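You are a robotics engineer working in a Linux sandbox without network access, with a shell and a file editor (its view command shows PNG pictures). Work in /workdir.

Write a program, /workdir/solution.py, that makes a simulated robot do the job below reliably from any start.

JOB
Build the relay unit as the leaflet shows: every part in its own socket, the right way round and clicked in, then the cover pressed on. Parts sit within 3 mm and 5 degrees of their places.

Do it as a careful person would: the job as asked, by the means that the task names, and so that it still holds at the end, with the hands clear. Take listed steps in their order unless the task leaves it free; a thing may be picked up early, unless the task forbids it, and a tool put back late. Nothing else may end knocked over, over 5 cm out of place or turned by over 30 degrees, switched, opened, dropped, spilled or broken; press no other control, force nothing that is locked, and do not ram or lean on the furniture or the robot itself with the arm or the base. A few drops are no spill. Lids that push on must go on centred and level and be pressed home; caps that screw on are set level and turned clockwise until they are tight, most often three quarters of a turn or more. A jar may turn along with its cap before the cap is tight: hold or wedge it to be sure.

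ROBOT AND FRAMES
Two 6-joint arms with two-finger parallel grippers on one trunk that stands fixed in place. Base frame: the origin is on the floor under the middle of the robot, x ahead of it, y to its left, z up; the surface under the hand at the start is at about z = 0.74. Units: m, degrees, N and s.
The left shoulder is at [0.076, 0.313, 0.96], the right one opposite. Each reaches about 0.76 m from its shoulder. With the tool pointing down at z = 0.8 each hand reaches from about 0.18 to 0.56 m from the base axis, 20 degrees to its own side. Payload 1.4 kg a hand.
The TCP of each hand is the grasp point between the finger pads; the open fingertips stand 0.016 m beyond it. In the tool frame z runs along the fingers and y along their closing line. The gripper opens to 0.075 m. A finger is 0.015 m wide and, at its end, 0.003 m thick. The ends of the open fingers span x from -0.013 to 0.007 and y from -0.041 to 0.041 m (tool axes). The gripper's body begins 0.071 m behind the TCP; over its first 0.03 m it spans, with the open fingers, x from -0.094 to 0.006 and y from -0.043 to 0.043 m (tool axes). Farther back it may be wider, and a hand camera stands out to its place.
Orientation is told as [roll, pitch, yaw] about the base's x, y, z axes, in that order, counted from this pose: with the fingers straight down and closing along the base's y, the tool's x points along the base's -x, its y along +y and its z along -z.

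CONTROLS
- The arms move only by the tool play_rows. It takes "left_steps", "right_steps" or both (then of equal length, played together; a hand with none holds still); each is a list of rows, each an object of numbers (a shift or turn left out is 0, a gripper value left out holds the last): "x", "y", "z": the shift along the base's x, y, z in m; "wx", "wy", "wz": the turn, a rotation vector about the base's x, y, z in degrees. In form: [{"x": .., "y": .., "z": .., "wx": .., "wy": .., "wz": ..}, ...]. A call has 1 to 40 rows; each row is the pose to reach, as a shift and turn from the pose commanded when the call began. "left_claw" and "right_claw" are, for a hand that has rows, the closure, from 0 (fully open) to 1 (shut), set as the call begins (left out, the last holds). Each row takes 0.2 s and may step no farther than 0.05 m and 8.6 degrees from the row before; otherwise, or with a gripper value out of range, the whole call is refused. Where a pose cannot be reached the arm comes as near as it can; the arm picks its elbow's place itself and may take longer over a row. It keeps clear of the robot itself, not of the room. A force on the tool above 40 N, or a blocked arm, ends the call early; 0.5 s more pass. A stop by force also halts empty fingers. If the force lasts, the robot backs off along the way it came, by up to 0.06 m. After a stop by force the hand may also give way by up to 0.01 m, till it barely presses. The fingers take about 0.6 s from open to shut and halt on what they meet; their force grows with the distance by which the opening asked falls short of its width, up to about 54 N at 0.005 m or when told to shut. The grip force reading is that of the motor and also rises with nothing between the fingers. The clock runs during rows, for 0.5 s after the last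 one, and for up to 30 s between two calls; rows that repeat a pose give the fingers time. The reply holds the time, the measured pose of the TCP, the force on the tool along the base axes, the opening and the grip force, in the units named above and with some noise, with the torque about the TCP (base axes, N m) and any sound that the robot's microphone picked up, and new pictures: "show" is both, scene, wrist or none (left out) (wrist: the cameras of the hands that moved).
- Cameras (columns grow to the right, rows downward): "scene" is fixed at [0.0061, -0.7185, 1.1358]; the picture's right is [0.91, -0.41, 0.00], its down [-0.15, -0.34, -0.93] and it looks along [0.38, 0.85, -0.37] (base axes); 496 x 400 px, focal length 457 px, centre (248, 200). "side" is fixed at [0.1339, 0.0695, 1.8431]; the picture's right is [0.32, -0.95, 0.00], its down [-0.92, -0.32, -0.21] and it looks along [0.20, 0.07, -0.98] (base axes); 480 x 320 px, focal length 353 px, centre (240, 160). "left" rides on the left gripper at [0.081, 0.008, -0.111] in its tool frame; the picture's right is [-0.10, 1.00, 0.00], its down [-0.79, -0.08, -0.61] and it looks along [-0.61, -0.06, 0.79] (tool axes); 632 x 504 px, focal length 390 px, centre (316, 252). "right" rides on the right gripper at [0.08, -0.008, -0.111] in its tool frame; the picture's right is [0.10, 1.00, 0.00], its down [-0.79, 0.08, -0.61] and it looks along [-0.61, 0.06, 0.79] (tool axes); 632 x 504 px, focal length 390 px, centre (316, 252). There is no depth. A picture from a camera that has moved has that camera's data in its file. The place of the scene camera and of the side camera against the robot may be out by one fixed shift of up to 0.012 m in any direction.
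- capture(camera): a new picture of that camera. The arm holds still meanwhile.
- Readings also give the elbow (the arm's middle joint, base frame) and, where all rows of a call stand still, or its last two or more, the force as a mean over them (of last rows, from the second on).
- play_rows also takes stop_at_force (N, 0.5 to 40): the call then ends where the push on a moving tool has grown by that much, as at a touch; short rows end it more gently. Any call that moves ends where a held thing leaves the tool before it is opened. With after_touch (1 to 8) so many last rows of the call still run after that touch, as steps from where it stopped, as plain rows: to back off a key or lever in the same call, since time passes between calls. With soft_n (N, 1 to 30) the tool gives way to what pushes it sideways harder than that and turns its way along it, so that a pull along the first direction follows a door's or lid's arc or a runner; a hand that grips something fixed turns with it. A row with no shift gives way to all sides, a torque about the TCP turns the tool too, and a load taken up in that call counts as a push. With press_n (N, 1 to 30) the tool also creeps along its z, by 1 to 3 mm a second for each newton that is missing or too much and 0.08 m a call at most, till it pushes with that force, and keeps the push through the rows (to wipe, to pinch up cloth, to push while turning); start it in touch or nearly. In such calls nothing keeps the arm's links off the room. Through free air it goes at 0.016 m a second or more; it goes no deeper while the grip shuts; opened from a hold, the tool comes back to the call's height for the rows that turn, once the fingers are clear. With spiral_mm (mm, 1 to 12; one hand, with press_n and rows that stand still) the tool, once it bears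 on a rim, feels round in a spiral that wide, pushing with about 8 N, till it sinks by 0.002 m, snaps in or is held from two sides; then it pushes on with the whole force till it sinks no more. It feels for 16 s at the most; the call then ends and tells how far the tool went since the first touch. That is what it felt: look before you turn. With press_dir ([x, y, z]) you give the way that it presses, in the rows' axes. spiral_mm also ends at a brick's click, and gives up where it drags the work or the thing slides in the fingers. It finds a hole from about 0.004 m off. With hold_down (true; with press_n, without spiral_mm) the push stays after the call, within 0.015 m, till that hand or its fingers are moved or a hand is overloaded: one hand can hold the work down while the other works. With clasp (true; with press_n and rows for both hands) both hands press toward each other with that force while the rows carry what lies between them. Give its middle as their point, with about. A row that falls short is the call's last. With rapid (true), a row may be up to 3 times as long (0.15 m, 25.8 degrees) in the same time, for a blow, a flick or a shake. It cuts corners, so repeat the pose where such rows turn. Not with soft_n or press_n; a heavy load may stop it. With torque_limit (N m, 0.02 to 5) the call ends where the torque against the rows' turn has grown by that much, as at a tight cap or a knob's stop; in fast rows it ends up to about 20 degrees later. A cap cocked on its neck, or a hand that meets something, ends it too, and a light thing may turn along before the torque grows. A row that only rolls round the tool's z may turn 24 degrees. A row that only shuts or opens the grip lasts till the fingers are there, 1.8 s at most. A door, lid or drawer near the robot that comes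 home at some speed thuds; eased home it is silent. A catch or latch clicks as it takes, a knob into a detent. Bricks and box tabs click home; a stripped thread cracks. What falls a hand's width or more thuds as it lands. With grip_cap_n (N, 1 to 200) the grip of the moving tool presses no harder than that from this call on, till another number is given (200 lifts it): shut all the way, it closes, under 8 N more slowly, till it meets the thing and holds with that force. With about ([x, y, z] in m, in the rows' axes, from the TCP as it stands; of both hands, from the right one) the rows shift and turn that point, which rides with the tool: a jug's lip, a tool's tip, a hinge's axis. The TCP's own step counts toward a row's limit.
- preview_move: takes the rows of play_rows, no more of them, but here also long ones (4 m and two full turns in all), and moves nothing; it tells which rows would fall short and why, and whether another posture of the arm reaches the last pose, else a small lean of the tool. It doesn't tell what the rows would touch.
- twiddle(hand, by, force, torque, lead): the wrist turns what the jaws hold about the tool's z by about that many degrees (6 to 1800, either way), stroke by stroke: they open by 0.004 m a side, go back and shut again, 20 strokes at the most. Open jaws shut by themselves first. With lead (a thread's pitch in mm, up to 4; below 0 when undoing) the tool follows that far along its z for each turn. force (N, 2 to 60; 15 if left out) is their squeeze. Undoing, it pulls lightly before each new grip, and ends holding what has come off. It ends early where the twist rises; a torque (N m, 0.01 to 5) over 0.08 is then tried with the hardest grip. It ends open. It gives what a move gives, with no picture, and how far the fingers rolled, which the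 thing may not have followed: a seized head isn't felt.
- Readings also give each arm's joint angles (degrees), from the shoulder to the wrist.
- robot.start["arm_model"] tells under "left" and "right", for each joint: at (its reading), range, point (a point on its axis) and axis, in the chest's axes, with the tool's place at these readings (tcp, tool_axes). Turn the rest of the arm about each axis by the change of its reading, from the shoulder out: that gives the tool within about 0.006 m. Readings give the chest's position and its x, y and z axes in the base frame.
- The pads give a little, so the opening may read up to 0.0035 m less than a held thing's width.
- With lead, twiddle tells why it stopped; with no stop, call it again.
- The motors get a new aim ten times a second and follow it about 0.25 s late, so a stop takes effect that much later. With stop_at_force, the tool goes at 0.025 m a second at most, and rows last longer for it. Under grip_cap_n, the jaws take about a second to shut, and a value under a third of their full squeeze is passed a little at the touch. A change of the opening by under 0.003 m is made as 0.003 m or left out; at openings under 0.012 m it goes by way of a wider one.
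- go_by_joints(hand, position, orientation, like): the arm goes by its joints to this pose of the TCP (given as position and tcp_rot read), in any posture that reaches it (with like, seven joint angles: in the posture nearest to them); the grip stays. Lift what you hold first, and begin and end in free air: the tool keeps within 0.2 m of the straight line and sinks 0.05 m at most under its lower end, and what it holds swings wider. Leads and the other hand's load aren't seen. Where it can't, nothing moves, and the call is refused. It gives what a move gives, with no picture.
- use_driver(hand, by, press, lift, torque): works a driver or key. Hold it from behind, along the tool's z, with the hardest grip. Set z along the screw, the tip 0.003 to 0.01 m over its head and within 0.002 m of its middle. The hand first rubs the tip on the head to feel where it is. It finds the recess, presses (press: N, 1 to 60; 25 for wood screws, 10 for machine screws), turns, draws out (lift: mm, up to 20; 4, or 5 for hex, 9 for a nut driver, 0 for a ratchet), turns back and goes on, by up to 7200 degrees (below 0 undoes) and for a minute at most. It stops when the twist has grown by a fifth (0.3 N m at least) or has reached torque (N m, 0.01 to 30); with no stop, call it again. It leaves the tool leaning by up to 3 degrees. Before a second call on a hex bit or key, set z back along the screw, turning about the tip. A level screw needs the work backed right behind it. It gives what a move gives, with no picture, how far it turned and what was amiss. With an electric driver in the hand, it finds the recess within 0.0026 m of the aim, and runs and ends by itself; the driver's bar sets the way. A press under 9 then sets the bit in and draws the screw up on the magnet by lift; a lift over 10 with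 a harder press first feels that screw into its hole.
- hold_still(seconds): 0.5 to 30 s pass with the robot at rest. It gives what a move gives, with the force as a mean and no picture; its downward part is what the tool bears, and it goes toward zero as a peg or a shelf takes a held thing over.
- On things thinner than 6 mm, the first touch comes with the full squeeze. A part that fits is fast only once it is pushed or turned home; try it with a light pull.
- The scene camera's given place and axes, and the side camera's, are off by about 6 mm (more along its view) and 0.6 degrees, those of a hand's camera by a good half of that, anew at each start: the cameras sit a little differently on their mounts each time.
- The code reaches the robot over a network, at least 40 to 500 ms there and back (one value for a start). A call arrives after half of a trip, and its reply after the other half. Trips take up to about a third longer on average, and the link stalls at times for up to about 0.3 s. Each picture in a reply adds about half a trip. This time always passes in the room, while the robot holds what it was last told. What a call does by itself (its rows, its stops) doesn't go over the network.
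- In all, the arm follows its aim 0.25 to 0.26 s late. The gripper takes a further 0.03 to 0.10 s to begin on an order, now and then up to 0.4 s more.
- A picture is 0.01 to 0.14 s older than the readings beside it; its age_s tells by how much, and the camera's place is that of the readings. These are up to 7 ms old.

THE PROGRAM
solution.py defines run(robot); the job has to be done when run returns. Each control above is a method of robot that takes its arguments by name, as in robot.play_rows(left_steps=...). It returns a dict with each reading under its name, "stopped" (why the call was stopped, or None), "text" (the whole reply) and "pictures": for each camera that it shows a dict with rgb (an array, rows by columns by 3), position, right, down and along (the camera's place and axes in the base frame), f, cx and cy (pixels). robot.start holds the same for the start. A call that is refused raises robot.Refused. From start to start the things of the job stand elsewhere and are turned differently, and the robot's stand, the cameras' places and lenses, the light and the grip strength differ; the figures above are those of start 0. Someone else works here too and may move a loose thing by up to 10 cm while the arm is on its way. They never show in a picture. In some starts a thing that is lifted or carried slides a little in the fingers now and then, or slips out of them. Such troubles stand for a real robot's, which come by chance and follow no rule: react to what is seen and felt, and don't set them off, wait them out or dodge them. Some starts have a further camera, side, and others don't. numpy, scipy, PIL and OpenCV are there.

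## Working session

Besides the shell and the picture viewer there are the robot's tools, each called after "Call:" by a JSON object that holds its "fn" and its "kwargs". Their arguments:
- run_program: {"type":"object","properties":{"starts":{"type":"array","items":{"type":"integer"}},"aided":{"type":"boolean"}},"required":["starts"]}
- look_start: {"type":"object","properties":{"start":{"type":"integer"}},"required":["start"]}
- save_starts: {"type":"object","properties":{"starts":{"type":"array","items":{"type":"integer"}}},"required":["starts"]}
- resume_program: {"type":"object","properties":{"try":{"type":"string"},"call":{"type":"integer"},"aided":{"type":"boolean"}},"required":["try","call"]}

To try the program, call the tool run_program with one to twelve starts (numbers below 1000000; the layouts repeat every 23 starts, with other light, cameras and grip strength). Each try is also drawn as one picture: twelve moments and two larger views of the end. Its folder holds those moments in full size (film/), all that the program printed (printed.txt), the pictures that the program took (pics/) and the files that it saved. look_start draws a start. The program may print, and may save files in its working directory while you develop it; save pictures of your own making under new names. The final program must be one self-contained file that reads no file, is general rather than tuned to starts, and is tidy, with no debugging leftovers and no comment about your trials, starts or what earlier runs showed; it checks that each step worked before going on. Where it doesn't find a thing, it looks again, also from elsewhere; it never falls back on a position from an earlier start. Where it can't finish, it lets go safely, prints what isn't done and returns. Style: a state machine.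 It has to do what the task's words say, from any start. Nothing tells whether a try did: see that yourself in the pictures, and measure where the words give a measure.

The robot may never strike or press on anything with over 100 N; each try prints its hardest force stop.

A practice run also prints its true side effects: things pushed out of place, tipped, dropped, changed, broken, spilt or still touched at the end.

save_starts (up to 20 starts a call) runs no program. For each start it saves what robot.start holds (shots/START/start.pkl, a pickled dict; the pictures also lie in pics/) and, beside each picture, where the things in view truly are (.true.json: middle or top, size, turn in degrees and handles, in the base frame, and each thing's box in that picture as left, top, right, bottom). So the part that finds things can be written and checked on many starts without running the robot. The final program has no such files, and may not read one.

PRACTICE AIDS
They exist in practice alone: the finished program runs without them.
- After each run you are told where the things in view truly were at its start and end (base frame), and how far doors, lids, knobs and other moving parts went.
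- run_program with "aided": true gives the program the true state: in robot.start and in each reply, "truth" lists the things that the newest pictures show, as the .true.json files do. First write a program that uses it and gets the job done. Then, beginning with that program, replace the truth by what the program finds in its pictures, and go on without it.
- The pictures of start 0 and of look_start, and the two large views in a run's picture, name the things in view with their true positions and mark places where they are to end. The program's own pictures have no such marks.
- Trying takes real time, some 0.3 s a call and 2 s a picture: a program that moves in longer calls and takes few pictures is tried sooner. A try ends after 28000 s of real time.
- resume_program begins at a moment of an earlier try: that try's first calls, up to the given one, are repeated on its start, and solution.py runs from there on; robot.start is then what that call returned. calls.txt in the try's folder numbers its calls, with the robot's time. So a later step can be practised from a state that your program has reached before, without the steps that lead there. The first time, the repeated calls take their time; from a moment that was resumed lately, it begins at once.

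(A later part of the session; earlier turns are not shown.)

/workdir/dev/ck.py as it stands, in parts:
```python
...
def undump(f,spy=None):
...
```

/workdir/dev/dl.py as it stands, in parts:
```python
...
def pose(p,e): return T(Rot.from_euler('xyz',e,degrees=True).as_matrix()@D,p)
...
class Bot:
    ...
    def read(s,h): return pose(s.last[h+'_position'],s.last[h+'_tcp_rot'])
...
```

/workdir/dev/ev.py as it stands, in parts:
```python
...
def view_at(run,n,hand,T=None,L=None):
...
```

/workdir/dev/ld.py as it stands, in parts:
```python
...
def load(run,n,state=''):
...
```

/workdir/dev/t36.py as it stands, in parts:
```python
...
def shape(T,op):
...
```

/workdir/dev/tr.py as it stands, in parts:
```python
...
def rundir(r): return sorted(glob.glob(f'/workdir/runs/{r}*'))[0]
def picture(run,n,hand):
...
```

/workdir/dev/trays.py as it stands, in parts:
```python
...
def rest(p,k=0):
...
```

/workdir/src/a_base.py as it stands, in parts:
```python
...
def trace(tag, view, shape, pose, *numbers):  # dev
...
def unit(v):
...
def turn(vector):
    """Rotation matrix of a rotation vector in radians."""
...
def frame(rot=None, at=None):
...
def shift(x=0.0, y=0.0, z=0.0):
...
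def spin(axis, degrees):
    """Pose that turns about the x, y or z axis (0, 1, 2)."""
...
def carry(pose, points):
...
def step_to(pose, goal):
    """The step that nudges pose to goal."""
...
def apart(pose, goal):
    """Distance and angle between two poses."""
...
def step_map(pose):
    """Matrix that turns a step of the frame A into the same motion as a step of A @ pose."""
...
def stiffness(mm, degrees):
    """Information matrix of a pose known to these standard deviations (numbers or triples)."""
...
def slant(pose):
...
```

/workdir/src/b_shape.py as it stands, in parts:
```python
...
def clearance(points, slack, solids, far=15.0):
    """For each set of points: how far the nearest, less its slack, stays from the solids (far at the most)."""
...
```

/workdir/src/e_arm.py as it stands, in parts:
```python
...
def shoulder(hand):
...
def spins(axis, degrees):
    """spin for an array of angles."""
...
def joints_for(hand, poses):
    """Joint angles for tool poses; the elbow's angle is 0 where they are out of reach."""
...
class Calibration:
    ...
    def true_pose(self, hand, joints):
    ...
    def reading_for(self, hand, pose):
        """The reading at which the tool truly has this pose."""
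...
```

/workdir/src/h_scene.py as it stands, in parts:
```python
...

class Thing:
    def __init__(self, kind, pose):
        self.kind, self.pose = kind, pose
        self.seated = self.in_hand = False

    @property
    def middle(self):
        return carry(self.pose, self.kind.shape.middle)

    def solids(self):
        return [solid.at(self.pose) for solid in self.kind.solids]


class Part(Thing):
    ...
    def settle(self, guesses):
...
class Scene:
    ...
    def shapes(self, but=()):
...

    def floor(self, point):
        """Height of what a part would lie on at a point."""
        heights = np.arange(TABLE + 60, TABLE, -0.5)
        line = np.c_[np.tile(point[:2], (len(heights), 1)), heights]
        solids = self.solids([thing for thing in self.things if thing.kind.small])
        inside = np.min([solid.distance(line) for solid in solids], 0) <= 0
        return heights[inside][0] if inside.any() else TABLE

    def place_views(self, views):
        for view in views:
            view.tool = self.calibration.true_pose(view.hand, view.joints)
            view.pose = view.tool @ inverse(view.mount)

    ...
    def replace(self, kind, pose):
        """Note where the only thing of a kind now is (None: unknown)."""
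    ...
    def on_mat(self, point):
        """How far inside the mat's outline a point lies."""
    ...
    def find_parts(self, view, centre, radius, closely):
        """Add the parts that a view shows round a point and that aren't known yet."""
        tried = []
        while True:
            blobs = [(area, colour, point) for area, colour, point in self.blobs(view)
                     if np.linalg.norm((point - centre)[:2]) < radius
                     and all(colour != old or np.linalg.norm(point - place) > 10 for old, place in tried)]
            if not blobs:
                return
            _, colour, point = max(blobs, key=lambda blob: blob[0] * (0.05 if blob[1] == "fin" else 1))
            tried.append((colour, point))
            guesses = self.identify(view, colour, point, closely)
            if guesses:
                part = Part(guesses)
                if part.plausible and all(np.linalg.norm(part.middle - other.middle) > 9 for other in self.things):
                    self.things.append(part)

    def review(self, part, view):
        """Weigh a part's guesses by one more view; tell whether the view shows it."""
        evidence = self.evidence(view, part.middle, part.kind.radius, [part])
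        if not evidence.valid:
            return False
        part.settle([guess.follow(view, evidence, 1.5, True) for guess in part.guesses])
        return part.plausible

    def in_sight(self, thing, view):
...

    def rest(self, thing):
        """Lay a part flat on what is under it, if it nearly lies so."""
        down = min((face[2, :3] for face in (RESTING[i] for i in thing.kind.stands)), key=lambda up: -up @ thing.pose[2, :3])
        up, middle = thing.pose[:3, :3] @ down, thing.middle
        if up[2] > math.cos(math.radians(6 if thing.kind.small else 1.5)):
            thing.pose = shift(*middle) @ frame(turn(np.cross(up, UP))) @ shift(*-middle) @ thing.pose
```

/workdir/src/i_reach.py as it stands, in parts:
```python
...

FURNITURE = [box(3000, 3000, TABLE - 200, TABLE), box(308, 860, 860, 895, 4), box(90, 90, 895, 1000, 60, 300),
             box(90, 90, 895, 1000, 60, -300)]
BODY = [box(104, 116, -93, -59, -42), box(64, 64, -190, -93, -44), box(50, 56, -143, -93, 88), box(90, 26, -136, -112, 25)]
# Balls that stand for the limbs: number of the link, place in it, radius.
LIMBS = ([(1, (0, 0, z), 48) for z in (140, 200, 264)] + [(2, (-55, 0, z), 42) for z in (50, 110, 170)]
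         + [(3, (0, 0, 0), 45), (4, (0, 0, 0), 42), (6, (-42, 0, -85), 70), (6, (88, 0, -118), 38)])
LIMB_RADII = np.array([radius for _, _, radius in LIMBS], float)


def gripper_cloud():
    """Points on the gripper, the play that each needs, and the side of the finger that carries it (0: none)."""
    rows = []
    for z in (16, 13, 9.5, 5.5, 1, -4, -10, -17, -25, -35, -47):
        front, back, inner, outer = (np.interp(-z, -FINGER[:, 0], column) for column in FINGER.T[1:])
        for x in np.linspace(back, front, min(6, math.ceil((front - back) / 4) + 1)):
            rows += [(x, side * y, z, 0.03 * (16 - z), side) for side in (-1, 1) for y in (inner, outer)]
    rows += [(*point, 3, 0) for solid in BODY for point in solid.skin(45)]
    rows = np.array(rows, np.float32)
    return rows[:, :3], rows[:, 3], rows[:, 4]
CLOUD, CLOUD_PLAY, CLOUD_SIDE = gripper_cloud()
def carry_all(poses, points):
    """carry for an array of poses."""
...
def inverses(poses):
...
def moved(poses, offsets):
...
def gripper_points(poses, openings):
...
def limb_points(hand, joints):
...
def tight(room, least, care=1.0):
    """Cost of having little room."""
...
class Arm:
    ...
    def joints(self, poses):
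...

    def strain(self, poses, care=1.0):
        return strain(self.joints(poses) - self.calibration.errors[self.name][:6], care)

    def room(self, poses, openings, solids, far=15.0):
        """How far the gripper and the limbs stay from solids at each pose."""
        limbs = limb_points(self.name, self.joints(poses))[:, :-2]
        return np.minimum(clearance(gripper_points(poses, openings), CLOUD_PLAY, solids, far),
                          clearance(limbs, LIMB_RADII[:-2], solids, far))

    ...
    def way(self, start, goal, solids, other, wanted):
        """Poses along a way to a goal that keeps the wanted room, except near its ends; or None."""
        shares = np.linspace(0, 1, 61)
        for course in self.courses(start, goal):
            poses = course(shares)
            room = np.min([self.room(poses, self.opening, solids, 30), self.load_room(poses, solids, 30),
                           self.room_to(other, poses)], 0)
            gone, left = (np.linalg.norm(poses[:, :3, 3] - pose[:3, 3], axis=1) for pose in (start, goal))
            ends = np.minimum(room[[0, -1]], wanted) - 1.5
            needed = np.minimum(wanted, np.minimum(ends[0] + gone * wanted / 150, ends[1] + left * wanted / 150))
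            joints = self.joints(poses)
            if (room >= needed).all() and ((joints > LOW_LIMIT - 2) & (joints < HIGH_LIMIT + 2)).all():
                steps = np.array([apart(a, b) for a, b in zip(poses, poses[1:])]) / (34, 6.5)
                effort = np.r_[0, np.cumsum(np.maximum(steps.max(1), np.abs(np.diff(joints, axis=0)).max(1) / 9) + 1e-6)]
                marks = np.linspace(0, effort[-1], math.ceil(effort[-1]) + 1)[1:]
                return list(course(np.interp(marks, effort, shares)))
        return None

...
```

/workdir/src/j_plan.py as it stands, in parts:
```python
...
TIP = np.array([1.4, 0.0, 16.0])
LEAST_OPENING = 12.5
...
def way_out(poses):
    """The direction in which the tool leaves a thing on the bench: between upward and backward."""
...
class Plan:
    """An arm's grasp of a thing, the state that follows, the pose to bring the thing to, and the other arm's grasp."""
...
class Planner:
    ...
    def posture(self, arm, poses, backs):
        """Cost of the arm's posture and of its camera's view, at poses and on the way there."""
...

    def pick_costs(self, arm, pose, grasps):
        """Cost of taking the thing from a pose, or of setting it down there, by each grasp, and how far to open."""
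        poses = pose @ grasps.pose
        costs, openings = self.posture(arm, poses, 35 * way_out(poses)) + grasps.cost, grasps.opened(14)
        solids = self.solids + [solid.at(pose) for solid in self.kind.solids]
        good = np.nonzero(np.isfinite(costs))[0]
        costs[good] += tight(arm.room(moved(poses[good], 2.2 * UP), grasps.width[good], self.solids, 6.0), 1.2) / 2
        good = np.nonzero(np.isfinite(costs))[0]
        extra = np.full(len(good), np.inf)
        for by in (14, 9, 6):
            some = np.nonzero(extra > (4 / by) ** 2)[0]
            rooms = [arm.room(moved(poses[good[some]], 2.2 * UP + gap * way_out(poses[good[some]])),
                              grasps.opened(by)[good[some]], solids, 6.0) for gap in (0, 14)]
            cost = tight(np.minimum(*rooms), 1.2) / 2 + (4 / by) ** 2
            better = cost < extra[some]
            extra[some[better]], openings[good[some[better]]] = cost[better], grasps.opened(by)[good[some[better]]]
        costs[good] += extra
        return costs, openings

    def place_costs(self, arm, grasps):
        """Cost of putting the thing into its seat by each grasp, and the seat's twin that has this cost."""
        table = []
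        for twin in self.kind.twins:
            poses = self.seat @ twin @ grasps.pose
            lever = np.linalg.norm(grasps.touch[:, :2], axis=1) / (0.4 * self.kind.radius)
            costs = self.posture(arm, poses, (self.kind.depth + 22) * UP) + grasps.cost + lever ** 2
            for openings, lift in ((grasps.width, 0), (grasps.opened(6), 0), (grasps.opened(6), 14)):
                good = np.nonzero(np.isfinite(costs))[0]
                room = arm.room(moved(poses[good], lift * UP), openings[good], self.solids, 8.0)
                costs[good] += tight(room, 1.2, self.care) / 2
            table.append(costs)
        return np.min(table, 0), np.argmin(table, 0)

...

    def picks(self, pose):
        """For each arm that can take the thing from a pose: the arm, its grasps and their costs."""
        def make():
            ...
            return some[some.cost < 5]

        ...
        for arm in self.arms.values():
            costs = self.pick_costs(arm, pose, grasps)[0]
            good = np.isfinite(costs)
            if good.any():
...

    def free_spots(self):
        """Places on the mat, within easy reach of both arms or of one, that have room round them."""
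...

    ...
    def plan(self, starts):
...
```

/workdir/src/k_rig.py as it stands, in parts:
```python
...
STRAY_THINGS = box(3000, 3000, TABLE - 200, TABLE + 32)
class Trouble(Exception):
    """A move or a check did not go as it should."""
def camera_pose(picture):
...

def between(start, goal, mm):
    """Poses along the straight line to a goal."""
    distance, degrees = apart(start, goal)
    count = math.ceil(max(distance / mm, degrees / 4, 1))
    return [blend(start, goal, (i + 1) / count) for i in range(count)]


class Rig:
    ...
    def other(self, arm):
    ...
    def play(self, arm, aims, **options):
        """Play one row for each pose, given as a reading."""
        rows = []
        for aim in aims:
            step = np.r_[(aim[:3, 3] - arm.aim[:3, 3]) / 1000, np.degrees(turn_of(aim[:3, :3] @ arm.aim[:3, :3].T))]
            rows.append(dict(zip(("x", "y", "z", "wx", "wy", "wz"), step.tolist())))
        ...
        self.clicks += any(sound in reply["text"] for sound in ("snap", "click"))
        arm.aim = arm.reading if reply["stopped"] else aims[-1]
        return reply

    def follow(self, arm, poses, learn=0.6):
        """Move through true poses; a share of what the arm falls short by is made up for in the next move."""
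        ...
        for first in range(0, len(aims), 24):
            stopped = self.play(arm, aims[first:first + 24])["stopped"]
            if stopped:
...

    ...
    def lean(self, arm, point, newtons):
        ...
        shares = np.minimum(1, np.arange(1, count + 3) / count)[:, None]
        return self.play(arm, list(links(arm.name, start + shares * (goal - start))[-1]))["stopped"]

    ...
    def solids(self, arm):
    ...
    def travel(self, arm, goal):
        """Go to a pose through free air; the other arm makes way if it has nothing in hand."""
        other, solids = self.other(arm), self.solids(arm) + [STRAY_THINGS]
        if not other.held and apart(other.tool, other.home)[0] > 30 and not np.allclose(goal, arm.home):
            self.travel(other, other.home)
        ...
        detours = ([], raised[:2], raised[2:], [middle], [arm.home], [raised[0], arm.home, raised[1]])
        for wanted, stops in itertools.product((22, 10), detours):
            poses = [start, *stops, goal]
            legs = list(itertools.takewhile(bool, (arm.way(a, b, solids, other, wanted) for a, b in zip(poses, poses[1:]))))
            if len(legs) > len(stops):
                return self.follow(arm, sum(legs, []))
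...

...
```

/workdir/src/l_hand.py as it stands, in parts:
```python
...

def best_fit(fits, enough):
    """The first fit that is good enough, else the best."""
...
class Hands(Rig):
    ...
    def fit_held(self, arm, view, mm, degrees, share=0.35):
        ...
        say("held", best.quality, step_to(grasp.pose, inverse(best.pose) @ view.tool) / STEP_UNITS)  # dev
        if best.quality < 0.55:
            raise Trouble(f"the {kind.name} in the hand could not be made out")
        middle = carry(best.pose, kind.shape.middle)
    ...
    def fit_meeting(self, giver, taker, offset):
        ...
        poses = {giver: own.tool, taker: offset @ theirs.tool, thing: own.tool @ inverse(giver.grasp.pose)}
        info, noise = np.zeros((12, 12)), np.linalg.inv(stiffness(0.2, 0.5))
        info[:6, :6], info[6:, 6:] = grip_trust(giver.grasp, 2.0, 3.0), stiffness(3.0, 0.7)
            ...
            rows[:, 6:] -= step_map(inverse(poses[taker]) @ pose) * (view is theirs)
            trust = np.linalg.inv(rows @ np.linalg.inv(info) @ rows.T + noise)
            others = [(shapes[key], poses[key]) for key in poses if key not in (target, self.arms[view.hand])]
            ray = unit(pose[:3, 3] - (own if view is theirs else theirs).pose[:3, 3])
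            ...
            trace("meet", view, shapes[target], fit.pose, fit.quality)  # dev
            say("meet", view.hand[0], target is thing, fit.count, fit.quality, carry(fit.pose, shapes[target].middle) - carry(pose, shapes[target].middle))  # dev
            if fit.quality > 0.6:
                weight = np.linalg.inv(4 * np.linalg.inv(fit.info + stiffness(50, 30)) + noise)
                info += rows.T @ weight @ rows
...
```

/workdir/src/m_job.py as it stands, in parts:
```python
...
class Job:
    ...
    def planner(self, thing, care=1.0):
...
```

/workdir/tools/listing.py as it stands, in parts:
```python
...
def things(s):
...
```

View /workdir/view/a.png

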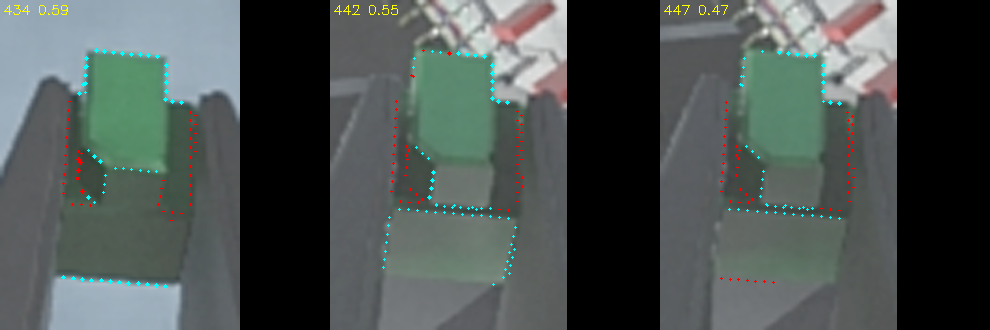

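```bash
cd /workdir; python - <<'E'
s=open('src/i_reach.py').read()
s=s.replace('''        limbs = limb_points(self.name, self.joints(poses))[:, :-2]
        return np.minimum(clearance(gripper_points(poses, openings), CLOUD_PLAY, solids, far),
                          clearance(limbs, LIMB_RADII[:-2], solids, far))''','''        limbs = limb_points(self.name, self.joints(poses))[:, FOREARM]
        return np.minimum(clearance(gripper_points(poses, openings), CLOUD_PLAY, solids, far),
                          clearance(limbs, LIMB_RADII[FOREARM], solids, far))''')
s=s.replace('''LIMB_RADII = np.array([radius for _, _, radius in LIMBS], float)
''','''LIMB_RADII = np.array([radius for _, _, radius in LIMBS], float)
FOREARM = slice(3, 8)
''')
s=s.replace('''    def strain(self, poses, care=1.0):
        return strain(self.joints(poses) - self.calibration.errors[self.name][:6], care)''','''    def angles(self, poses):
        """The joint angles as the motors count them."""
        return self.joints(poses) - self.calibration.errors[self.name][:6]

    def strain(self, poses, care=1.0):
        return strain(self.angles(poses), care)''')
s=s.replace('''            joints = self.joints(poses)
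            if (room >= needed).all() and ((joints > LOW_LIMIT - 2) & (joints < HIGH_LIMIT + 2)).all():
''','''            joints = self.angles(poses)
            low, high = np.min([LOW_LIMIT + 3, *joints[[0, -1]]], 0), np.max([HIGH_LIMIT - 3, *joints[[0, -1]]], 0)
            if (room >= needed).all() and (joints > low - 1).all() and (joints < high + 1).all() and joints[:, 2].min() > 0:
''')
s=s.replace("joints[:, 2].min() > 0:","joints[:, 2].min() > 9:")
open('src/i_reach.py','w').write(s)

s=open('src/k_rig.py').read()
s=s.replace('''        """Play one row for each pose, given as a reading."""
        rows = []
        for aim in aims:
''','''        """Play rows through poses, given as readings; return why they ended early, if they did."""
        rows = []
        for aim in sum((between(a, b, 48, 8.3) for a, b in zip([arm.aim, *aims], aims)), []):
''')
s=s.replace('''        arm.aim = arm.reading if reply["stopped"] else aims[-1]
        return reply
''','''        stopped = reply["stopped"] or ("out of reach" if "out of reach" in reply["text"] else None)
        arm.aim = arm.reading if stopped else aims[-1]
        return stopped
''')
s=s.replace('aims[first:first + 24])["stopped"]','aims[first:first + 24])').replace('(goal - start))[-1]))["stopped"]','(goal - start))[-1]))')
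s=s.replace('def between(start, goal, mm):\n    """Poses along the straight line to a goal."""\n    distance, degrees = apart(start, goal)\n    count = math.ceil(max(distance / mm, degrees / 4, 1))',
 'def between(start, goal, mm, degrees=4.0):\n    """Poses along the straight line to a goal, so far apart at most."""\n    count = math.ceil(max(*np.divide(apart(start, goal), (mm, degrees)), 1))')
s=s.replace('''        other, solids = self.other(arm), self.solids(arm) + [STRAY_THINGS]
''','''        other, solids = self.other(arm), self.solids(arm)
''')
s=s.replace('''        for wanted, stops in itertools.product((22, 10), detours):
            poses = [start, *stops, goal]
            legs = list(itertools.takewhile(bool, (arm.way(a, b, solids, other, wanted) for a, b in zip(poses, poses[1:]))))
''','''        for (wanted, things), stops in itertools.product(((22, [STRAY_THINGS]), (10, [STRAY_THINGS]), (3, [])), detours):
            poses = [start, *stops, goal]
            ways = (arm.way(a, b, solids + things, other, wanted) for a, b in zip(poses, poses[1:]))
            legs = list(itertools.takewhile(bool, ways))
''')
open('src/k_rig.py','w').write(s)

s=open('src/l_hand.py').read()
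s=s.replace('''def best_fit(''','''def ray_doubt(pose, point, eye, across, along, degrees):
    """Covariance of a pose of which a point is known better across a camera's ray than along it."""
    ray, back = unit(carry(pose, point) - eye) @ pose[:3, :3], step_map(shift(*-point))
    doubt = np.linalg.inv(stiffness(across, degrees))
    doubt[:3, :3] += along ** 2 * np.outer(ray, ray)
    return back @ doubt @ back.T


def best_fit(''')
s=s.replace("if best.quality < 0.55:\n            raise Trouble(f\"the {kind.name} in the hand","if best.quality < 0.38:\n            raise Trouble(f\"the {kind.name} in the hand")
s=s.replace("info, noise = np.zeros((12, 12)), np.linalg.inv(stiffness(0.2, 0.5))","info = np.zeros((12, 12))")
s=s.replace('''            trust = np.linalg.inv(rows @ np.linalg.inv(info) @ rows.T + noise)
''','''            point, along, degrees = (thing.kind.shape.middle, 2.5, 1.0) if target is thing else (TIP, 6.0, 2.0)
            noise = ray_doubt(pose, point, view.pose[:3, 3], 0.25, along, degrees)
            trust = np.linalg.inv(rows @ np.linalg.inv(info) @ rows.T + noise / 4)
''')
s=s.replace("if fit.quality > 0.6:\n                weight","if fit.quality > (0.45 if target is thing else 0.6):\n                weight")
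s=s.replace('''carry(fit.pose, shapes[target].middle) - carry(pose, shapes[target].middle))  # dev''','''(carry(fit.pose, point) - carry(pose, point)) @ view.pose[:3, :3])  # dev''')
open('src/l_hand.py','w').write(s)
E
cat > dev/t39.py <<'E'
from ld import *
for run,ns in (('023_start0',(78,251,307,314)),('023_start1',(308,314,320,325)),('023_start12',(442,448,452))):
  for n in ns:
    j=load(run,n,'pick'); t=j.thing; j.scene.rest(t); P=j.planner(t); t0=time.time(); st=P.picks(t.pose); p=P.plan(st)
    print(run[4:],n,t.kind.name,t.middle,'r',[round(np.linalg.norm((t.middle-shoulder(h))[:2])) for h in SIDE],'up',t.pose[2,:3].round(2).tolist(),'low %.1f'%(carry(t.pose,t.kind.skin)[:,2].min()-j.scene.floor(t.middle)),[(a.name[0],len(c),c.min().round(1)) for a,g,c in st],p.state,round(p.cost,1))
E
cd dev; python t39.py | sed 's/np.float64//g'
```

```text
start0 78 orange relay [564.9 432.7 750.8] r [522, 890] up [0.96, -0.28, -0.02] low 0.2 [] None inf
start0 251 orange relay [703.8 429.8 746.3] r [657, 973] up [1.0, 0.0, -0.0] low -0.2 [] None inf
start0 307 yellow fuse [572.6  65.9 740.9] r [564, 630] up [-0.0, 1.0, 0.0] low -1.4 [] None inf
start0 314 blue fuse [ 500.4 -264.   741.1] r [716, 442] up [0.0, 1.0, -0.0] low -1.1 [] None inf
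start1 308 red fuse [583.6 -57.1 740.5] r [634, 577] up [-0.0, 1.0, -0.0] low -1.8 [] None inf
start1 314 yellow fuse [ 484.8 -362.8  748.9] r [787, 429] up [-0.0, 1.0, -0.0] low -1.3 [] None inf
start1 320 blue fuse [ 476.  -161.8  743.4] r [622, 438] up [-0.45, 0.86, 0.23] low -3.5 [] None inf
start1 325 green fuse [575.7  42.4 740.5] r [576, 619] up [0.0, 1.0, -0.0] low -1.7 [] None inf
start12 442 red fuse [ 551.5 -279.9  739.6] r [760, 492] up [-0.0, 1.0, -0.0] low -2.6 [] None inf
start12 448 yellow fuse [ 330.4 -261.   741. ] r [623, 273] up [0.0, 1.0, -0.0] low -1.2 [] None inf
start12 452 blue fuse [511.3 -28.  749.4] r [558, 527] up [-0.0, 1.0, -0.0] low -0.8 [] None inf
```

```bash
cd /workdir; grep -n "def \|^class " src/b_shape.py | tr '\n' ';' | cut -c1-1500; sed -n '/^class Solid/,$p' src/b_shape.py
```

```text
6:def rect(width, depth, x=0.0, y=0.0, cut=0.0):;13:def disc(radius, x=0.0, y=0.0, phase=0.5):;18:def grow(outline, by):;26:class Shape:;29:    def __init__(self):;32:    def face(self, points, paint):;37:    def patch(self, outline, z, paint, place=np.eye(4)):;41:    def loft(self, levels, paint, caps=True, place=np.eye(4)):;51:    def prism(self, outline, low, high, paint, place=np.eye(4)):;54:    def block(self, width, depth, low, high, bevel, paint):;56:        def ring(a, b, cut):;63:    def socket(self, bore, low, high, wall, lead, paint):;69:    def add(self, other, place=np.eye(4)):;74:    def done(self, shaded=True):;95:class Solid:;100:    def __init__(self, corners):;107:    def at(self, pose):;110:    def distance(self, points):;114:    def skin(self, spacing):;124:def taper(foot, low, top, high):;128:def box(width, depth, low, high, x=0.0, y=0.0):;132:def fence(outer, inner, low, high):;139:def clearance(points, slack, solids, far=15.0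):;
class Solid:
    """A convex body for collision checks, given by the four corners of its foot and the four of its top."""

    SIDES = np.array([(0, 3, 2, 1), (4, 5, 6, 7), (0, 1, 5, 4), (1, 2, 6, 5), (2, 3, 7, 6), (3, 0, 4, 7)])

    def __init__(self, corners):
        self.corners = corners
        sides = corners[self.SIDES]
        self.normals = unit(np.cross(sides[:, 2] - sides[:, 0], sides[:, 3] - sides[:, 1]))
        self.offsets = (sides * self.normals[:, None]).sum(2).max(1)
        self.low, self.high = corners.min(0), corners.max(0)

    def at(self, pose):
        return Solid(carry(pose, self.corners))

    def distance(self, points):
        """A lower bound of the distance of points from the body; inside it is below 0."""
        return (self.normals @ points.T - self.offsets[:, None]).max(0)

    def skin(self, spacing):
        """Points on its surface."""
        counts = [math.ceil(max(np.linalg.norm(self.corners[a] - self.corners[b]) for a, b in pairs) / spacing) + 1
                  for pairs in (((0, 1), (4, 5)), ((0, 3), (4, 7)), ((0, 4), (2, 6)))]
        grid = np.array(list(itertools.product(*(np.linspace(0, 1, count) for count in counts))))
        u, v, w = grid[((grid == 0) | (grid == 1)).any(1)].T
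        ring = np.c_[(1 - u) * (1 - v), u * (1 - v), u * v, (1 - u) * v]
        return np.c_[ring * (1 - w)[:, None], ring * w[:, None]] @ self.corners


def taper(foot, low, top, high):
    return Solid(np.r_[np.c_[foot, np.full(4, low)], np.c_[top, np.full(4, high)]])


def box(width, depth, low, high, x=0.0, y=0.0):
    return taper(rect(width, depth, x, y), low, rect(width, depth, x, y), high)


def fence(outer, inner, low, high):
    """Four walls between two rectangles, each given by its width and depth."""
    (a, b), (c, d) = outer, inner
    return ([box((a - c) / 2, b, low, high, side * (a + c) / 4) for side in (-1, 1)]
            + [box(a, (b - d) / 2, low, high, 0, side * (b + d) / 4) for side in (-1, 1)])


def clearance(points, slack, solids, far=15.0):
    """For each set of points: how far the nearest, less its slack, stays from the solids (far at the most)."""
    count, size = points.shape[:2]
    flat, slack = points.reshape(-1, 3), np.broadcast_to(slack, (count, size)).ravel()
    least = np.full(count, far)
    lows, highs = np.ascontiguousarray(flat.T - (slack + far)), np.ascontiguousarray(flat.T + (slack + far))
    low, high = lows.min(1, initial=1e9), highs.max(1, initial=-1e9)
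    for solid in solids:
        if (solid.low < high).all() and (solid.high > low).all():
            near = np.nonzero((lows[0] < solid.high[0]) & (highs[0] > solid.low[0]) & (lows[2] < solid.high[2]))[0]
            near = near[(lows[1, near] < solid.high[1]) & (highs[1, near] > solid.low[1])]
            np.minimum.at(least, near // size, solid.distance(flat[near]) - slack[near])
    return least
```

```bash
cd /workdir; python - <<'E'
s=open('src/h_scene.py').read()
a=s.index('    def floor(self'); b=s.index('    def place_views')
s=s[:a]+'''    def floors(self, points):
        """Height of what a part would lie on at each point."""
        heights = np.arange(TABLE + 60, TABLE - 0.1, -0.5)
        lines = (points[:, None] * (1, 1, 0) + heights[:, None] * UP).reshape(-1, 1, 3)
        solids = FURNITURE[:1] + self.solids([thing for thing in self.things if thing.kind.small])
        return heights[(clearance(lines, 0.0, solids, 1.0).reshape(len(points), -1) < 0.01).argmax(1)]

    def floor(self, point):
        return self.floors(point[None])[0]

'''+s[b:]
a=s.index('    def rest(self')
s=s[:a]+'''    def rest(self, thing, view):
        """Lay a thing flat, if it nearly lies so, and move a part along a view's ray till it lies on what is under it."""
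        flat = levelled(thing.kind, thing.pose, thing.kind.stands)
        if apart(flat, thing.pose)[1] < (6 if thing.kind.small else 1.5):
            thing.pose = flat
        if thing.kind.small and thing.pose[2, 2] < 0.95:
            points, ray = carry(thing.pose, thing.kind.skin), thing.middle - view.pose[:3, 3]
            lowest = points[:, 2].min()
            rise = min(self.floors(points[points[:, 2] < lowest + 2]) - lowest, key=lambda rise: abs(rise - 1))
            if -2.5 < rise < 4:
                thing.pose = shift(*ray * rise / ray[2]) @ thing.pose
'''
s=s.replace('''class Thing:
''','''FURNITURE = [box(3000, 3000, TABLE - 200, TABLE), box(308, 860, 860, 895, 4), box(90, 90, 895, 1000, 60, 300),
             box(90, 90, 895, 1000, 60, -300)]


def turned(kind, pose, rot):
    """A thing's pose after a turn about its middle."""
    middle = carry(pose, kind.shape.middle)
    return frame(rot, middle - rot @ middle) @ pose


def levelled(kind, pose, stands):
    """The nearest pose in which a thing lies flat, in one of some ways."""
    up = max((pose[:3, :3] @ RESTING[stand][2, :3] for stand in stands), key=lambda up: up[2])
    return turned(kind, pose, turn(unit(np.cross(up, UP)) * math.acos(min(1, up[2]))))


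class Thing:
''',1)
s=s.replace('''                    self.things.append(part)
''','''                    self.rest(part, view)
                    self.things.append(part)
''')
s=s.replace('''        part.settle([guess.follow(view, evidence, 1.5, True) for guess in part.guesses])
''','''        part.settle([guess.follow(view, evidence, 1.5, True) for guess in part.guesses])
        self.rest(part, view)
''')
open('src/h_scene.py','w').write(s)
s=open('src/i_reach.py').read()
s=s.replace('''FURNITURE = [box(3000, 3000, TABLE - 200, TABLE), box(308, 860, 860, 895, 4), box(90, 90, 895, 1000, 60, 300),
             box(90, 90, 895, 1000, 60, -300)]
''','')
open('src/i_reach.py','w').write(s)

s=open('src/j_plan.py').read()
a=s.index('    def pick_costs'); b=s.index('    def place_costs')
s=s[:a]+'''    def pick_costs(self, arm, pose, grasps, lying=None):
        """Cost of taking the thing from a pose, or of setting it down there, by each grasp, and how far to open.

        If it is lying otherwise, the closing fingers have to turn it into that pose.
        """
        poses, spans = pose @ grasps.pose, grasps.width
        if lying is not None:
            spans = 2 * np.abs(carry_all(inverses(poses) @ lying, self.kind.skin)[..., 1]).max(1)
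        costs, openings = self.posture(arm, poses, 30 * way_out(poses)) + grasps.cost, np.zeros(len(poses))
        solids = self.solids + [solid.at(pose if lying is None else lying) for solid in self.kind.solids]
        good = np.nonzero(np.isfinite(costs))[0]
        costs[good] += tight(arm.room(moved(poses[good], 2.2 * UP), grasps.width[good], self.solids, 6.0), 1.2) / 2
        good = np.nonzero(np.isfinite(costs))[0]
        extra = np.full(len(good), np.inf)
        for by in (14, 9, 6):
            some = np.nonzero(extra > (4 / by) ** 2)[0]
            places, opened = poses[good[some]], np.clip(spans[good[some]] + by, LEAST_OPENING, OPEN)
            rooms = [arm.room(moved(places, 2.2 * UP + gap * way_out(places)), opened, solids, 6.0) for gap in (0, 14)]
            cost = tight(np.minimum(*rooms), 1.2) / 2 + (4 / by) ** 2
            better = cost < extra[some]
            extra[some[better]], openings[good[some[better]]] = cost[better], opened[better]
        costs[good] += extra
        return costs, openings

'''+s[b:]
s=s.replace('''    def picks(self, pose):''','''    def picks(self, pose, lying=None):''').replace("costs = self.pick_costs(arm, pose, grasps)[0]\n            good","costs = self.pick_costs(arm, pose, grasps, lying)[0]\n            good")
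s=s.replace('''    def free_spots(self):''','''    def rough_pick(self, pose):
        """The cheapest pick in which the fingers turn the thing; the plan's pose is the turned one."""
        best, level = Plan(), levelled(self.kind, pose, range(6))
        for degrees in (0, 13, -13, 26, -26, 38, -38):
            square = turned(self.kind, level, spin(2, degrees)[:3, :3])
            for arm, grasps, costs in self.picks(square, pose):
                axes = np.array([axis for axis, _ in self.kind.grips])[grasps.grip]
                slope = np.degrees(np.arcsin(np.abs(pose[2, axes])))
                costs = costs + (degrees / 22) ** 2 + (slope / 12) ** 2
                best = min(best, Plan(costs.min(), arm, grasps[costs.argmin()], "pick", square), key=lambda plan: plan.cost)
        return best

    def drag(self, pose):
        """The best way to pull a part elsewhere under the shut fingertips, as (arm, tool's pose, pull), or None."""
        points, middle = carry(pose, self.kind.skin), carry(pose, self.kind.shape.middle)
        line = middle + np.arange(25, 0, -0.25)[:, None] * UP
        top = line[np.argmax(clearance(line[:, None], 0.0, [solid.at(pose) for solid in self.kind.solids], 1.0) < 0.5)]
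        pulls = np.array([spin(2, angle)[:3, 0] * mm for angle in range(0, 360, 20) for mm in (18, 35, 55, 80, 110)])
        swept = points + UP * (1.5 + max(0, TABLE - points[:, 2].min()))
        obstacles, shares = self.solids[len(FURNITURE):], np.linspace(0.1, 1, 10)
        free = np.min([clearance(swept + share * pulls[:, None], 0.0, obstacles, 5.0) for share in shares], 0) > 0
        reach = np.min([np.linalg.norm((middle + pulls - shoulder(name))[:, :2], axis=1) for name in SIDE], 0)
        room = np.min([clearance(swept + pulls[:, None], 0.0, [solid for solid in obstacles if solid.high[2] > middle[2]], 16.0),
                       [self.scene.on_mat(point) - 10 for point in middle + pulls]], 0)
        gains = np.maximum(reach - 470, 0) / 25 + (16 - room) / 8 + np.linalg.norm(pulls, axis=1) / 150
        grid = np.array(list(itertools.product((-20, 0, 20), range(0, 66, 4), range(-110, 111, 22))))
        for pull in pulls[free][np.argsort(gains[free])[:10]]:
            options = []
            for arm in self.arms.values():
                x, y, _ = middle - shoulder(arm.name)
                poses = spins(2, math.degrees(math.atan2(y, x)) + grid[:, 0]) @ spins(1, 180 - grid[:, 1]) @ spins(2, grid[:, 2])
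                tips = gripper_points(poses, 0)[:, CLOUD[:, 2] > 12]
                poses = moved(poses, top - np.c_[(poses[:, :3, :3] @ TIP)[:, :2], tips[..., 2].min(1)])
                stations = [poses, moved(poses, pull / 2), moved(poses, pull), moved(poses, 12 * UP)]
                costs = np.max([arm.strain(places, 0.3) for places in stations], 0) + grid[:, 1] / 40
                good = np.nonzero(np.isfinite(costs))[0]
                costs[good] += tight(np.min([arm.room(places[good], 0, self.solids, 8.0) for places in stations], 0), 1.5)
                options.append((costs.min(), arm, poses[costs.argmin()]))
            cost, arm, start = min(options, key=lambda option: option[0])
            if np.isfinite(cost):
                return arm, start, pull
        return None

    def free_spots(self):''')
open('src/j_plan.py','w').write(s)
E
cat > dev/t39.py <<'E'
from ld import *
import ev
for run,ns in (('023_start0',(78,251,307,314)),('023_start1',(308,314,320,325)),('023_start12',(442,448,452))):
  T,L=ck.undump(f'/workdir/runs/{run}/trace.pkl')
  for n in ns:
    j=load(run,n,'pick'); t=j.thing; v,_=ev.view_at(run,n,[x for x in T if x[1]==n][0][2],T,L); j.scene.rest(t,v); P=j.planner(t); t0=time.time(); st=P.picks(t.pose); p=P.plan(st); t1=time.time(); r=P.rough_pick(t.pose); t2=time.time(); d=P.drag(t.pose)
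    print(run[4:],n,t.kind.name,'r',[round(np.linalg.norm((t.middle-shoulder(h))[:2])) for h in SIDE],'low %.1f'%(carry(t.pose,t.kind.skin)[:,2].min()-TABLE),[(a.name[0],len(c),c.min().round(1)) for a,g,c in st],p.state,round(p.cost,1),'| rough %.1f %.0f'%(r.cost,apart(r.pose,t.pose)[1]) if r.arm else None,'| drag',d and (round(180-slant(d[1])),d[2]),np.diff([t0,t1,t2,time.time()]))
E
cd dev; python t39.py | sed 's/np.float64//g'
```

```text
start0 78 orange relay r [522, 890] low 0.0 [] None inf | rough 3.2 17 | drag (8, array([ -3.1, -17.7,   0. ])) [0.1 0.2 0.1]
start0 251 orange relay r [657, 973] low 0.0 [] None inf None | drag (40, array([-103.4,  -37.6,    0. ])) [0.1 0.1 0.1]
start0 307 yellow fuse r [563, 630] low 0.0 [] None inf | rough 4.6 13 | drag (16, array([-27.5,  47.6,   0. ])) [0.1 0.1 0.1]
start0 314 blue fuse r [716, 442] low 0.0 [('r', 10, (1.5))] hand over 7.2 | rough 1.5 0 | drag (0, array([18.,  0.,  0.])) [1.  0.1 0.1]
start1 308 red fuse r [634, 577] low 0.0 [('r', 4, (3.1))] set down 13.0 | rough 3.1 0 | drag (20, array([-55. , -95.3,   0. ])) [0.7 0.1 0.1]
start1 314 yellow fuse r [788, 430] low 8.0 [('r', 13, (1.6))] hand over 6.0 | rough 1.6 0 | drag (0, array([ -9. , -15.6,   0. ])) [0.5 0.1 0.1]
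start1 320 blue fuse r [624, 439] low 0.0 [] None inf None | drag (8, array([ 3.1, 17.7,  0. ])) [0.1 0.1 0.2]
start1 325 green fuse r [575, 618] low 0.0 [] None inf | rough 6.1 38 | drag (20, array([-17.5,  30.3,   0. ])) [0.1 0.1 0.1]
start12 442 red fuse r [761, 492] low 0.0 [('r', 8, (2.1))] hand over 6.8 | rough 2.1 0 | drag (0, array([-26.8,  22.5,   0. ])) [0.5 0.1 0.1]
start12 448 yellow fuse r [622, 274] low 0.0 [('r', 17, (1.5))] hand over 5.6 | rough 1.5 0 | drag (0, array([18.,  0.,  0.])) [0.4 0.1 0.1]
start12 452 blue fuse r [558, 526] low 8.0 [('l', 4, (3.2)), ('r', 8, (2.7))] hand over 7.7 | rough 2.7 0 | drag (8, array([-103.4,   37.6,    0. ])) [0.6 0.1 0.2]
```

```bash
cd /workdir; sed -n '/^\[281\]/,/^\[354\]/p' runs/023_start12/log.txt | grep -v "thing board\|held" | cut -c1-110 | head -48; sed -n '/^\[366\]/,/^\[420\]/p' runs/023_start1/log.txt | grep -v "thing board\|held\|close in" | cut -c1-110; grep -h "leant" runs/023_start*/log.txt | awk '{print $2,$(NF)}' | sort | uniq -c; grep -h "snap\|click" runs/023_start*/log.txt | sed 's/.*\[.\([a-zA-Z]\)/\1/' | sort | uniq -c | cut -c1-150
```

```text
[281] 302s insert blue relay
    close in 12.40 [ 1.1  1.  -1.5] 1.45 0.50
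    close in 12.40 [0.5 1.2 1.4] 1.30 0.65
    close in 12.40 [0.7 1.7 0.6] 1.83 0.64
    close in 12.40 [-0.3  1.7  0.8] 1.75 0.17
    close in 12.40 [-0.4  2.1  0.5] 2.16 0.33
    close in 12.40 [1.2 2.4 3.4] 2.66 0.45
    above [-1.3  0.8  7.4  0.1  0.3  0.2]
    lowered [ 0.3 -0.2  6.   0.   0.5  0.6] [0.6 0.8 4. ] 2
    touched [ 0.8 -0.2  6.4  0.   0.5  0.6] 0.97
    close in 12.40 [-0.6  1.3 -0.5] 1.48 0.60
    close in 12.40 [ 0.   2.4 -0.2] 2.44 0.57
    close in 12.40 [ 0.2  1.2 -0.3] 1.25 0.37
    close in 12.40 [1.1 0.9 0. ] 1.42 0.30
    close in 12.40 [0.6 1.3 2. ] 1.47 0.55
    close in 12.40 [0.1 0.6 0.9] 0.65 0.33
    above [-0.2  0.2  7.3  0.2 -0.   0. ]
    lowered [ 0.8 -0.1  6.3  0.1 -0.3  0.1] [-0.5 -1.9  3.9] 2
    touched [ 0.9 -0.1  6.4  0.1 -0.3  0.1] 0.96
    close in 12.40 [1.6 2.  2.3] 2.56 0.30
    close in 12.40 [0.7 1.7 0.8] 1.86 0.42
    close in 12.40 [1.7 2.9 2.9] 3.34 0.31
    close in 12.40 [-1.   0.5 -2.8] 1.10 0.39
    close in 12.40 [0.4 1.7 0.8] 1.73 0.51
    close in 12.40 [1.3 1.3 2.5] 1.85 0.31
    above [-0.8  0.5  8.   0.   0.4  0.1]
    lowered [ 0.9 -0.1  6.3 -0.1  0.3 -0.2] [-1.4 -0.7  4.1] 2
    touched [ 1.  -0.1  6.4 -0.1  0.3 -0.2] 1.03
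    close in 12.40 [-0.6  2.5  1. ] 2.58 0.46
    close in 12.40 [0.6 2.3 1. ] 2.34 0.23
    close in 12.40 [-0.2  1.4 -1.3] 1.43 0.28
    close in 12.40 [0.4 1.9 1.8] 1.95 0.18
    close in 12.40 [ 0.3  1.4 -0.7] 1.44 0.34
    close in 12.40 [1.7 1.7 2. ] 2.38 0.20
    above [-1.3 -0.3  7.9  0.2  0.2  0.1]
    lowered [ 0.8 -0.1  6.5  0.3 -0.2  0. ] [-0.3 -0.6  3.9] 2
    touched [ 0.6 -0.2  6.4  0.3 -0.2  0. ] 0.64
[347] 366s push blue relay
    leant 10 3.57 [ 3.3  2.4 10.7] 2 []
    leant 16 -1.94 [-0.5 -0.5 14.2] 3 ['heard: snap']
    pushed [ 0.8 -0.   0.3  0.6 -1.6 -0.3]
    thing blue relay 0.86 [0.4 1.  2.7 0.2 2.5 0.5]
    seated [ 0.5 -0.2  0.7  0.4  0.5  0.2]
[354] 372s choose blue relay
[366] 366s insert terminal block
    above [ 1.1 -0.6  4.8 -0.2 -0.3 -0. ]
    lowered [ 1.5 -0.8  1.4 -0.7 -0.6 -0.4] [-1.2  0.5  3.6] 4
    touched [ 1.5 -0.8  1.4 -0.7 -0.6 -0.4] 1.52
    above [ 0.8 -0.   5.5 -0.1 -0.   0.1]
    lowered [ 1.7 -0.7  1.2 -0.7 -0.8 -0. ] [-0.4  0.5  2.1] 4
    touched [ 1.7 -0.7  1.2 -0.7 -0.8 -0. ] 1.66
    above [ 0.1  0.9  5.9  0.1 -0.3  0.1]
    lowered [ 0.5  1.1  5.4  0.4 -0.6  0.1] [ 1.1 -0.6  4.7] 4
    touched [-1.1  1.3  7.   0.4 -0.6  0.1] 1.28
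    above [ 0.1 -0.7  4.2 -0.   0.  -0.1]
    lowered [ 0.2 -0.4  2.4 -0.3 -0.1 -0. ] [ 2.  -0.6  4.5] 4
[413] 400s push terminal block
    leant 10 1.75 [-0.5  0.8 10.1] 4 []
    leant 16 0.23 [-0.1  0.6 16.7] 5 ['heard: snap']
    pushed [ 0.4 -0.3  1.3 -0.4 -0.4  0.1]
    thing terminal block 0.87 [ 1.9  1.3 -1.6 -0.8 -0.2  0.8]
    seated [ 2.5 -0.5 -1.3 -1.2 -0.5  0.8]
[420] 405s choose terminal block
     21 10 []
      5 16 []
     12 16 snap']
      5 22 snap']
     17 heard: snap']
```

```bash
cd /workdir; python dev/lg.py 023_start12 282 296 | cut -c1-130; sed -n '/^\[281\]/,/^\[354\]/p' runs/023_start12/log.txt | head -20 | cut -c1-100; cd dev; python - <<'E'
from ld import *
j=load('023_start12',347,'push'); a=j.plan.arm; print(a.angles(a.tool), step_to(a.tool,j.scene.calibration.true_pose(a.name,joints_for(a.name,j.scene.calibration.reading_for(a.name,a.tool))))/STEP_UNITS)
E
```

```text
282 insert r 24 [147.  -89.1   4.9]  [ 482.5 -174.3  890.7] [7.4, -18.4, 41.7] [-9.4, -2.7, -0.5] 0.0277 [] 
283 insert r 10 [-47.4 275.  -58.9]  [434.5 100.8 831.4] [1.3, -32.8, 91.0] [-2.4, -2.8, 0.4] 0.0277 [] 
285 insert r 7 [  0.5   0.1 -16.1]  [436.1 100.6 818.2] [0.7, -32.7, 92.3] [-1.0, -1.3, -0.4] 0.0277 [] 
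287 insert r 8 [ 0.5 -0.5 -1.8]  [436.6 100.2 815.7] [0.9, -32.8, 91.7] [-0.6, -0.9, 0.5] 0.0277 [] 
289 insert r 8 [ 0.  -0.4  0.4]  [436.7  99.5 816.1] [1.1, -33.3, 91.6] [0.5, 0.5, 1.0] 0.0277 [] 
291 insert r 8 [ 0.3  0.1 -0.1]  [437.2 100.  816.1] [1.2, -32.9, 91.6] [0.2, -0.7, 0.5] 0.0277 [] 
293 insert r 8 [-0.8  0.4 -0.1]  [436.7 100.4 816.2] [1.2, -32.8, 91.7] [0.7, -0.4, -0.3] 0.0277 [] 
295 insert r 8 [-1.   0.3 -0.1]  [435.2  99.8 813.3] [1.2, -32.7, 91.7] [-0.3, -0.7, 0.3] 0.0277 [] 
[281] 302s insert blue relay
    held 0.82 [ 0.1 -0.  -0.1 -0.1  0.2 -0.2]
    thing board 0.80 [ 0.  -1.1 -1.2  0.2  0.2  0. ]
    held 0.82 [ 0.2 -0.  -0.3 -0.  -0.1  0. ]
    thing board 0.76 [ 0.6  0.6 -0.2  0.  -0.  -0.1]
    close in 12.40 [ 1.1  1.  -1.5] 1.45 0.50
    held 0.80 [ 0.6 -0.  -0.8  0.1 -0.7  0.1]
    thing board 0.75 [-0.1 -0.   0.1 -0.   0.   0. ]
    close in 12.40 [0.5 1.2 1.4] 1.30 0.65
    held 0.79 [-0.4  0.   0.6 -0.   0.8 -0. ]
    thing board 0.75 [ 0.5  0.3 -0.1  0.  -0.  -0. ]
    close in 12.40 [0.7 1.7 0.6] 1.83 0.64
    held 0.78 [ 0.1  0.  -0.3  0.  -0.3  0. ]
    thing board 0.74 [-0.8 -0.6 -0.1  0.  -0.   0.1]
    close in 12.40 [-0.3  1.7  0.8] 1.75 0.17
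    held 0.78 [ 0.1 -0.  -0.  -0.  -0.1 -0. ]
    thing board 0.74 [-0.4 -0.9  0.1  0.   0.   0.1]
    close in 12.40 [-0.4  2.1  0.5] 2.16 0.33
    held 0.79 [ 0.3 -0.  -0.4  0.1 -0.1 -0. ]
    thing board 0.75 [-0.   0.4  0.  -0.  -0.  -0. ]
[ 43.1  58.8  59.5  41.1  23.7 -44.7] [-0. -0. -0.  0. -0. -0.]
```

```bash
cd /workdir/dev; python - <<'E'
from ld import *
import tr
T,L=ck.undump('/workdir/runs/023_start12/trace.pkl'); j=load('023_start12',347,'push'); a=j.plan.arm
for l in L:
    if 285<=l['n']<=294:
        x=''
        if l['call']=='capture': x=(camera_pose(tr.picture('023_start12',l['n'],0)[1])@a.nominal_mount)[:3,3]
        print(l['n'],l['clock'],np.array(l.get('right_position',[0]))*1000,l.get('right_tcp_rot'),l.get('right_joint angles'),x)
E
```

```text
285 575.6 [436.1 100.6 818.2] [0.7, -32.7, 92.3] [42.5, 56.9, 0.0, 59.1, 42.0, 65.2, -45.1] Traceback (most recent call last):
  File "<stdin>", line 8, in <module>
KeyError: 'clock'
```

```bash
cd /workdir/dev; python - <<'E'
from ld import *
import tr
T,L=ck.undump('/workdir/runs/023_start12/trace.pkl'); j=load('023_start12',347,'push'); a=j.plan.arm
for l in L:
    if 285<=l['n']<=294:
        x=''
        if l['call']=='capture': x=(camera_pose(tr.picture('023_start12',l['n'],0)[1])@a.nominal_mount)[:3,3]
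        print(l['n'],np.array(l.get('right_position',[0]))*1000,l.get('right_joint angles',''),x)
E
```

```text
285 [436.1 100.6 818.2] [42.5, 56.9, 0.0, 59.1, 42.0, 65.2, -45.1] 
286 [0]  [435.5  99.2 817.4]
287 [436.6 100.2 815.7] [42.3, 57.1, 0.0, 59.4, 41.5, 65.0, -44.7] 
288 [0]  [436.1  98.8 814.8]
289 [436.7  99.5 816.1] [42.1, 56.8, 0.0, 60.0, 41.0, 64.6, -44.7] 
290 [0]  [436.3  97.8 815.2]
291 [437.2 100.  816.1] [42.2, 57.3, 0.0, 58.9, 41.9, 64.8, -44.8] 
292 [0]  [436.7  98.6 815.1]
293 [436.7 100.4 816.2] [42.3, 57.3, 0.0, 58.9, 42.0, 64.9, -44.8] 
294 [0]  [436.   98.6 815.6]
```

```bash
cd /workdir/dev; python - <<'E'
from ld import *
import tr,json
np.set_printoptions(precision=2)
for run in ('023_start12','023_start1','023_start0'):
  d=tr.rundir(run); T,L=ck.undump(d+'/trace.pkl'); j=load(run,32); out={'left':[],'right':[]}
  caps=[l['n'] for l in L if l['call']=='capture']; fs=sorted((f for f in glob.glob(d+'/pics/*.json') if not f.split('/')[-1].startswith('000') and 'true' not in f),key=lambda f:int(f.split('/')[-1].split('_')[0]))
  for p,l in zip(L,L[1:]):
    if l['call']=='capture' and p['call']!='capture':
        h=l['kw']['camera']; r,pi,y=p[h+'_tcp_rot']; R=shift(*1000*np.array(p[h+'_position']))@spin(2,y)@spin(1,pi)@spin(0,r)@spin(1,180)
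        out[h].append(step_to(R,camera_pose(json.load(open(fs[caps.index(l['n'])])))@j.arms[h].nominal_mount)/STEP_UNITS)
  for h in out: print(run,h,len(out[h]),np.median(out[h],0),np.std(out[h],0))
print({k:v for k,v in json.load(open(fs[3])).items()})
E
```

```text
023_start12 left 120 [ 0.07  0.12  0.08 -0.01  0.03  0.  ] [0.52 0.47 0.3  0.06 0.05 0.05]
023_start12 right 102 [ 1.1   0.5  -0.09 -0.01  0.09  0.02] [1.01 0.48 0.44 0.05 0.05 0.04]
023_start1 left 99 [ 0.23  0.71  0.1   0.04 -0.02  0.01] [0.29 0.6  0.21 0.03 0.04 0.03]
023_start1 right 71 [ 0.29  0.    0.08 -0.01  0.03 -0.01] [0.44 0.4  0.2  0.04 0.04 0.04]
023_start0 left 94 [ 0.   -0.21  0.04  0.06  0.02  0.03] [0.49 0.5  0.24 0.05 0.04 0.04]
023_start0 right 57 [-0.78  0.03 -0.3   0.05 -0.07 -0.02] [0.59 0.73 0.21 0.04 0.06 0.03]
{'position': [0.3459, -0.1414, 1.0278], 'right': [-0.5832, 0.8123, -0.0085], 'down': [0.5627, 0.4114, 0.717], 'along': [0.586, 0.4134, -0.697], 'f': 389.6, 'cx': 316.0, 'cy': 252.0, 'age_s': 0.031}
```

```bash
cd /workdir/dev; python - <<'E'
from ld import *
import tr,json
np.set_printoptions(precision=2)
for run in ('023_start12','023_start1','023_start0'):
  d=tr.rundir(run); T,L=ck.undump(d+'/trace.pkl'); j=load(run,32); out={'left':[],'right':[]}
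  caps=[l['n'] for l in L if l['call']=='capture']; fs=sorted((f for f in glob.glob(d+'/pics/*.json') if not f.split('/')[-1].startswith('000') and 'true' not in f),key=lambda f:int(f.split('/')[-1].split('_')[0]))
  for p,l in zip(L,L[1:]):
    if l['call']=='capture' and p['call']!='capture':
        h=l['kw']['camera']; C=camera_pose(json.load(open(fs[caps.index(l['n'])])))
        out[h].append((np.c_[C[:3,:3],np.eye(3)],1000*np.array(p[h+'_position'])-C[:3,3]))
  for h in out:
    A=np.vstack([a for a,b in out[h]]); b=np.concatenate([b for a,b in out[h]]); x=np.linalg.lstsq(A,b,rcond=None)[0]; print(run,h,x,(A@x-b).reshape(-1,3).std(0))
print([k for k in L[-2] if L[-2]['call']=='capture'],[ (k,str(v)[:200]) for k,v in [l for l in L if l['call']=='capture'][5].items()])
E
```

```text
023_start12 left [ -0.03  -4.02 137.2    0.28   0.68  -0.01] [0.19 0.22 0.3 ]
023_start12 right [ -0.07  -4.15 137.22  -0.09   0.87   1.09] [0.17 0.18 0.19]
023_start1 left [  0.02  -3.82 137.    -0.61   0.28  -0.26] [0.15 0.24 0.2 ]
023_start1 right [ -0.04  -4.03 137.14  -0.62  -0.05   0.78] [0.17 0.29 0.15]
023_start0 left [  0.12  -3.98 137.15   0.47  -0.59   0.03] [0.15 0.19 0.16]
023_start0 right [  0.08  -4.06 137.14   0.72  -0.28   0.91] [0.12 0.18 0.14]
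[] [('stopped', 'None'), ('text', 'taken'), ('taken', ''), ('truth', "[{'name': 'relay board', 'centre': [0.284, 0.487, 0.769], 'size': [0.184, 0.114, 0.026], 'yaw': -57.0, 'tilt': 0, 'foot_top_z': [0.756, 0.782]}, {'name': 'orange relay', 'centre': [0.719, 0.421, 0.746"), ('n', '14'), ('call', 'capture'), ('kw', "{'camera': 'right'}"), ('tag', 'survey')]
```

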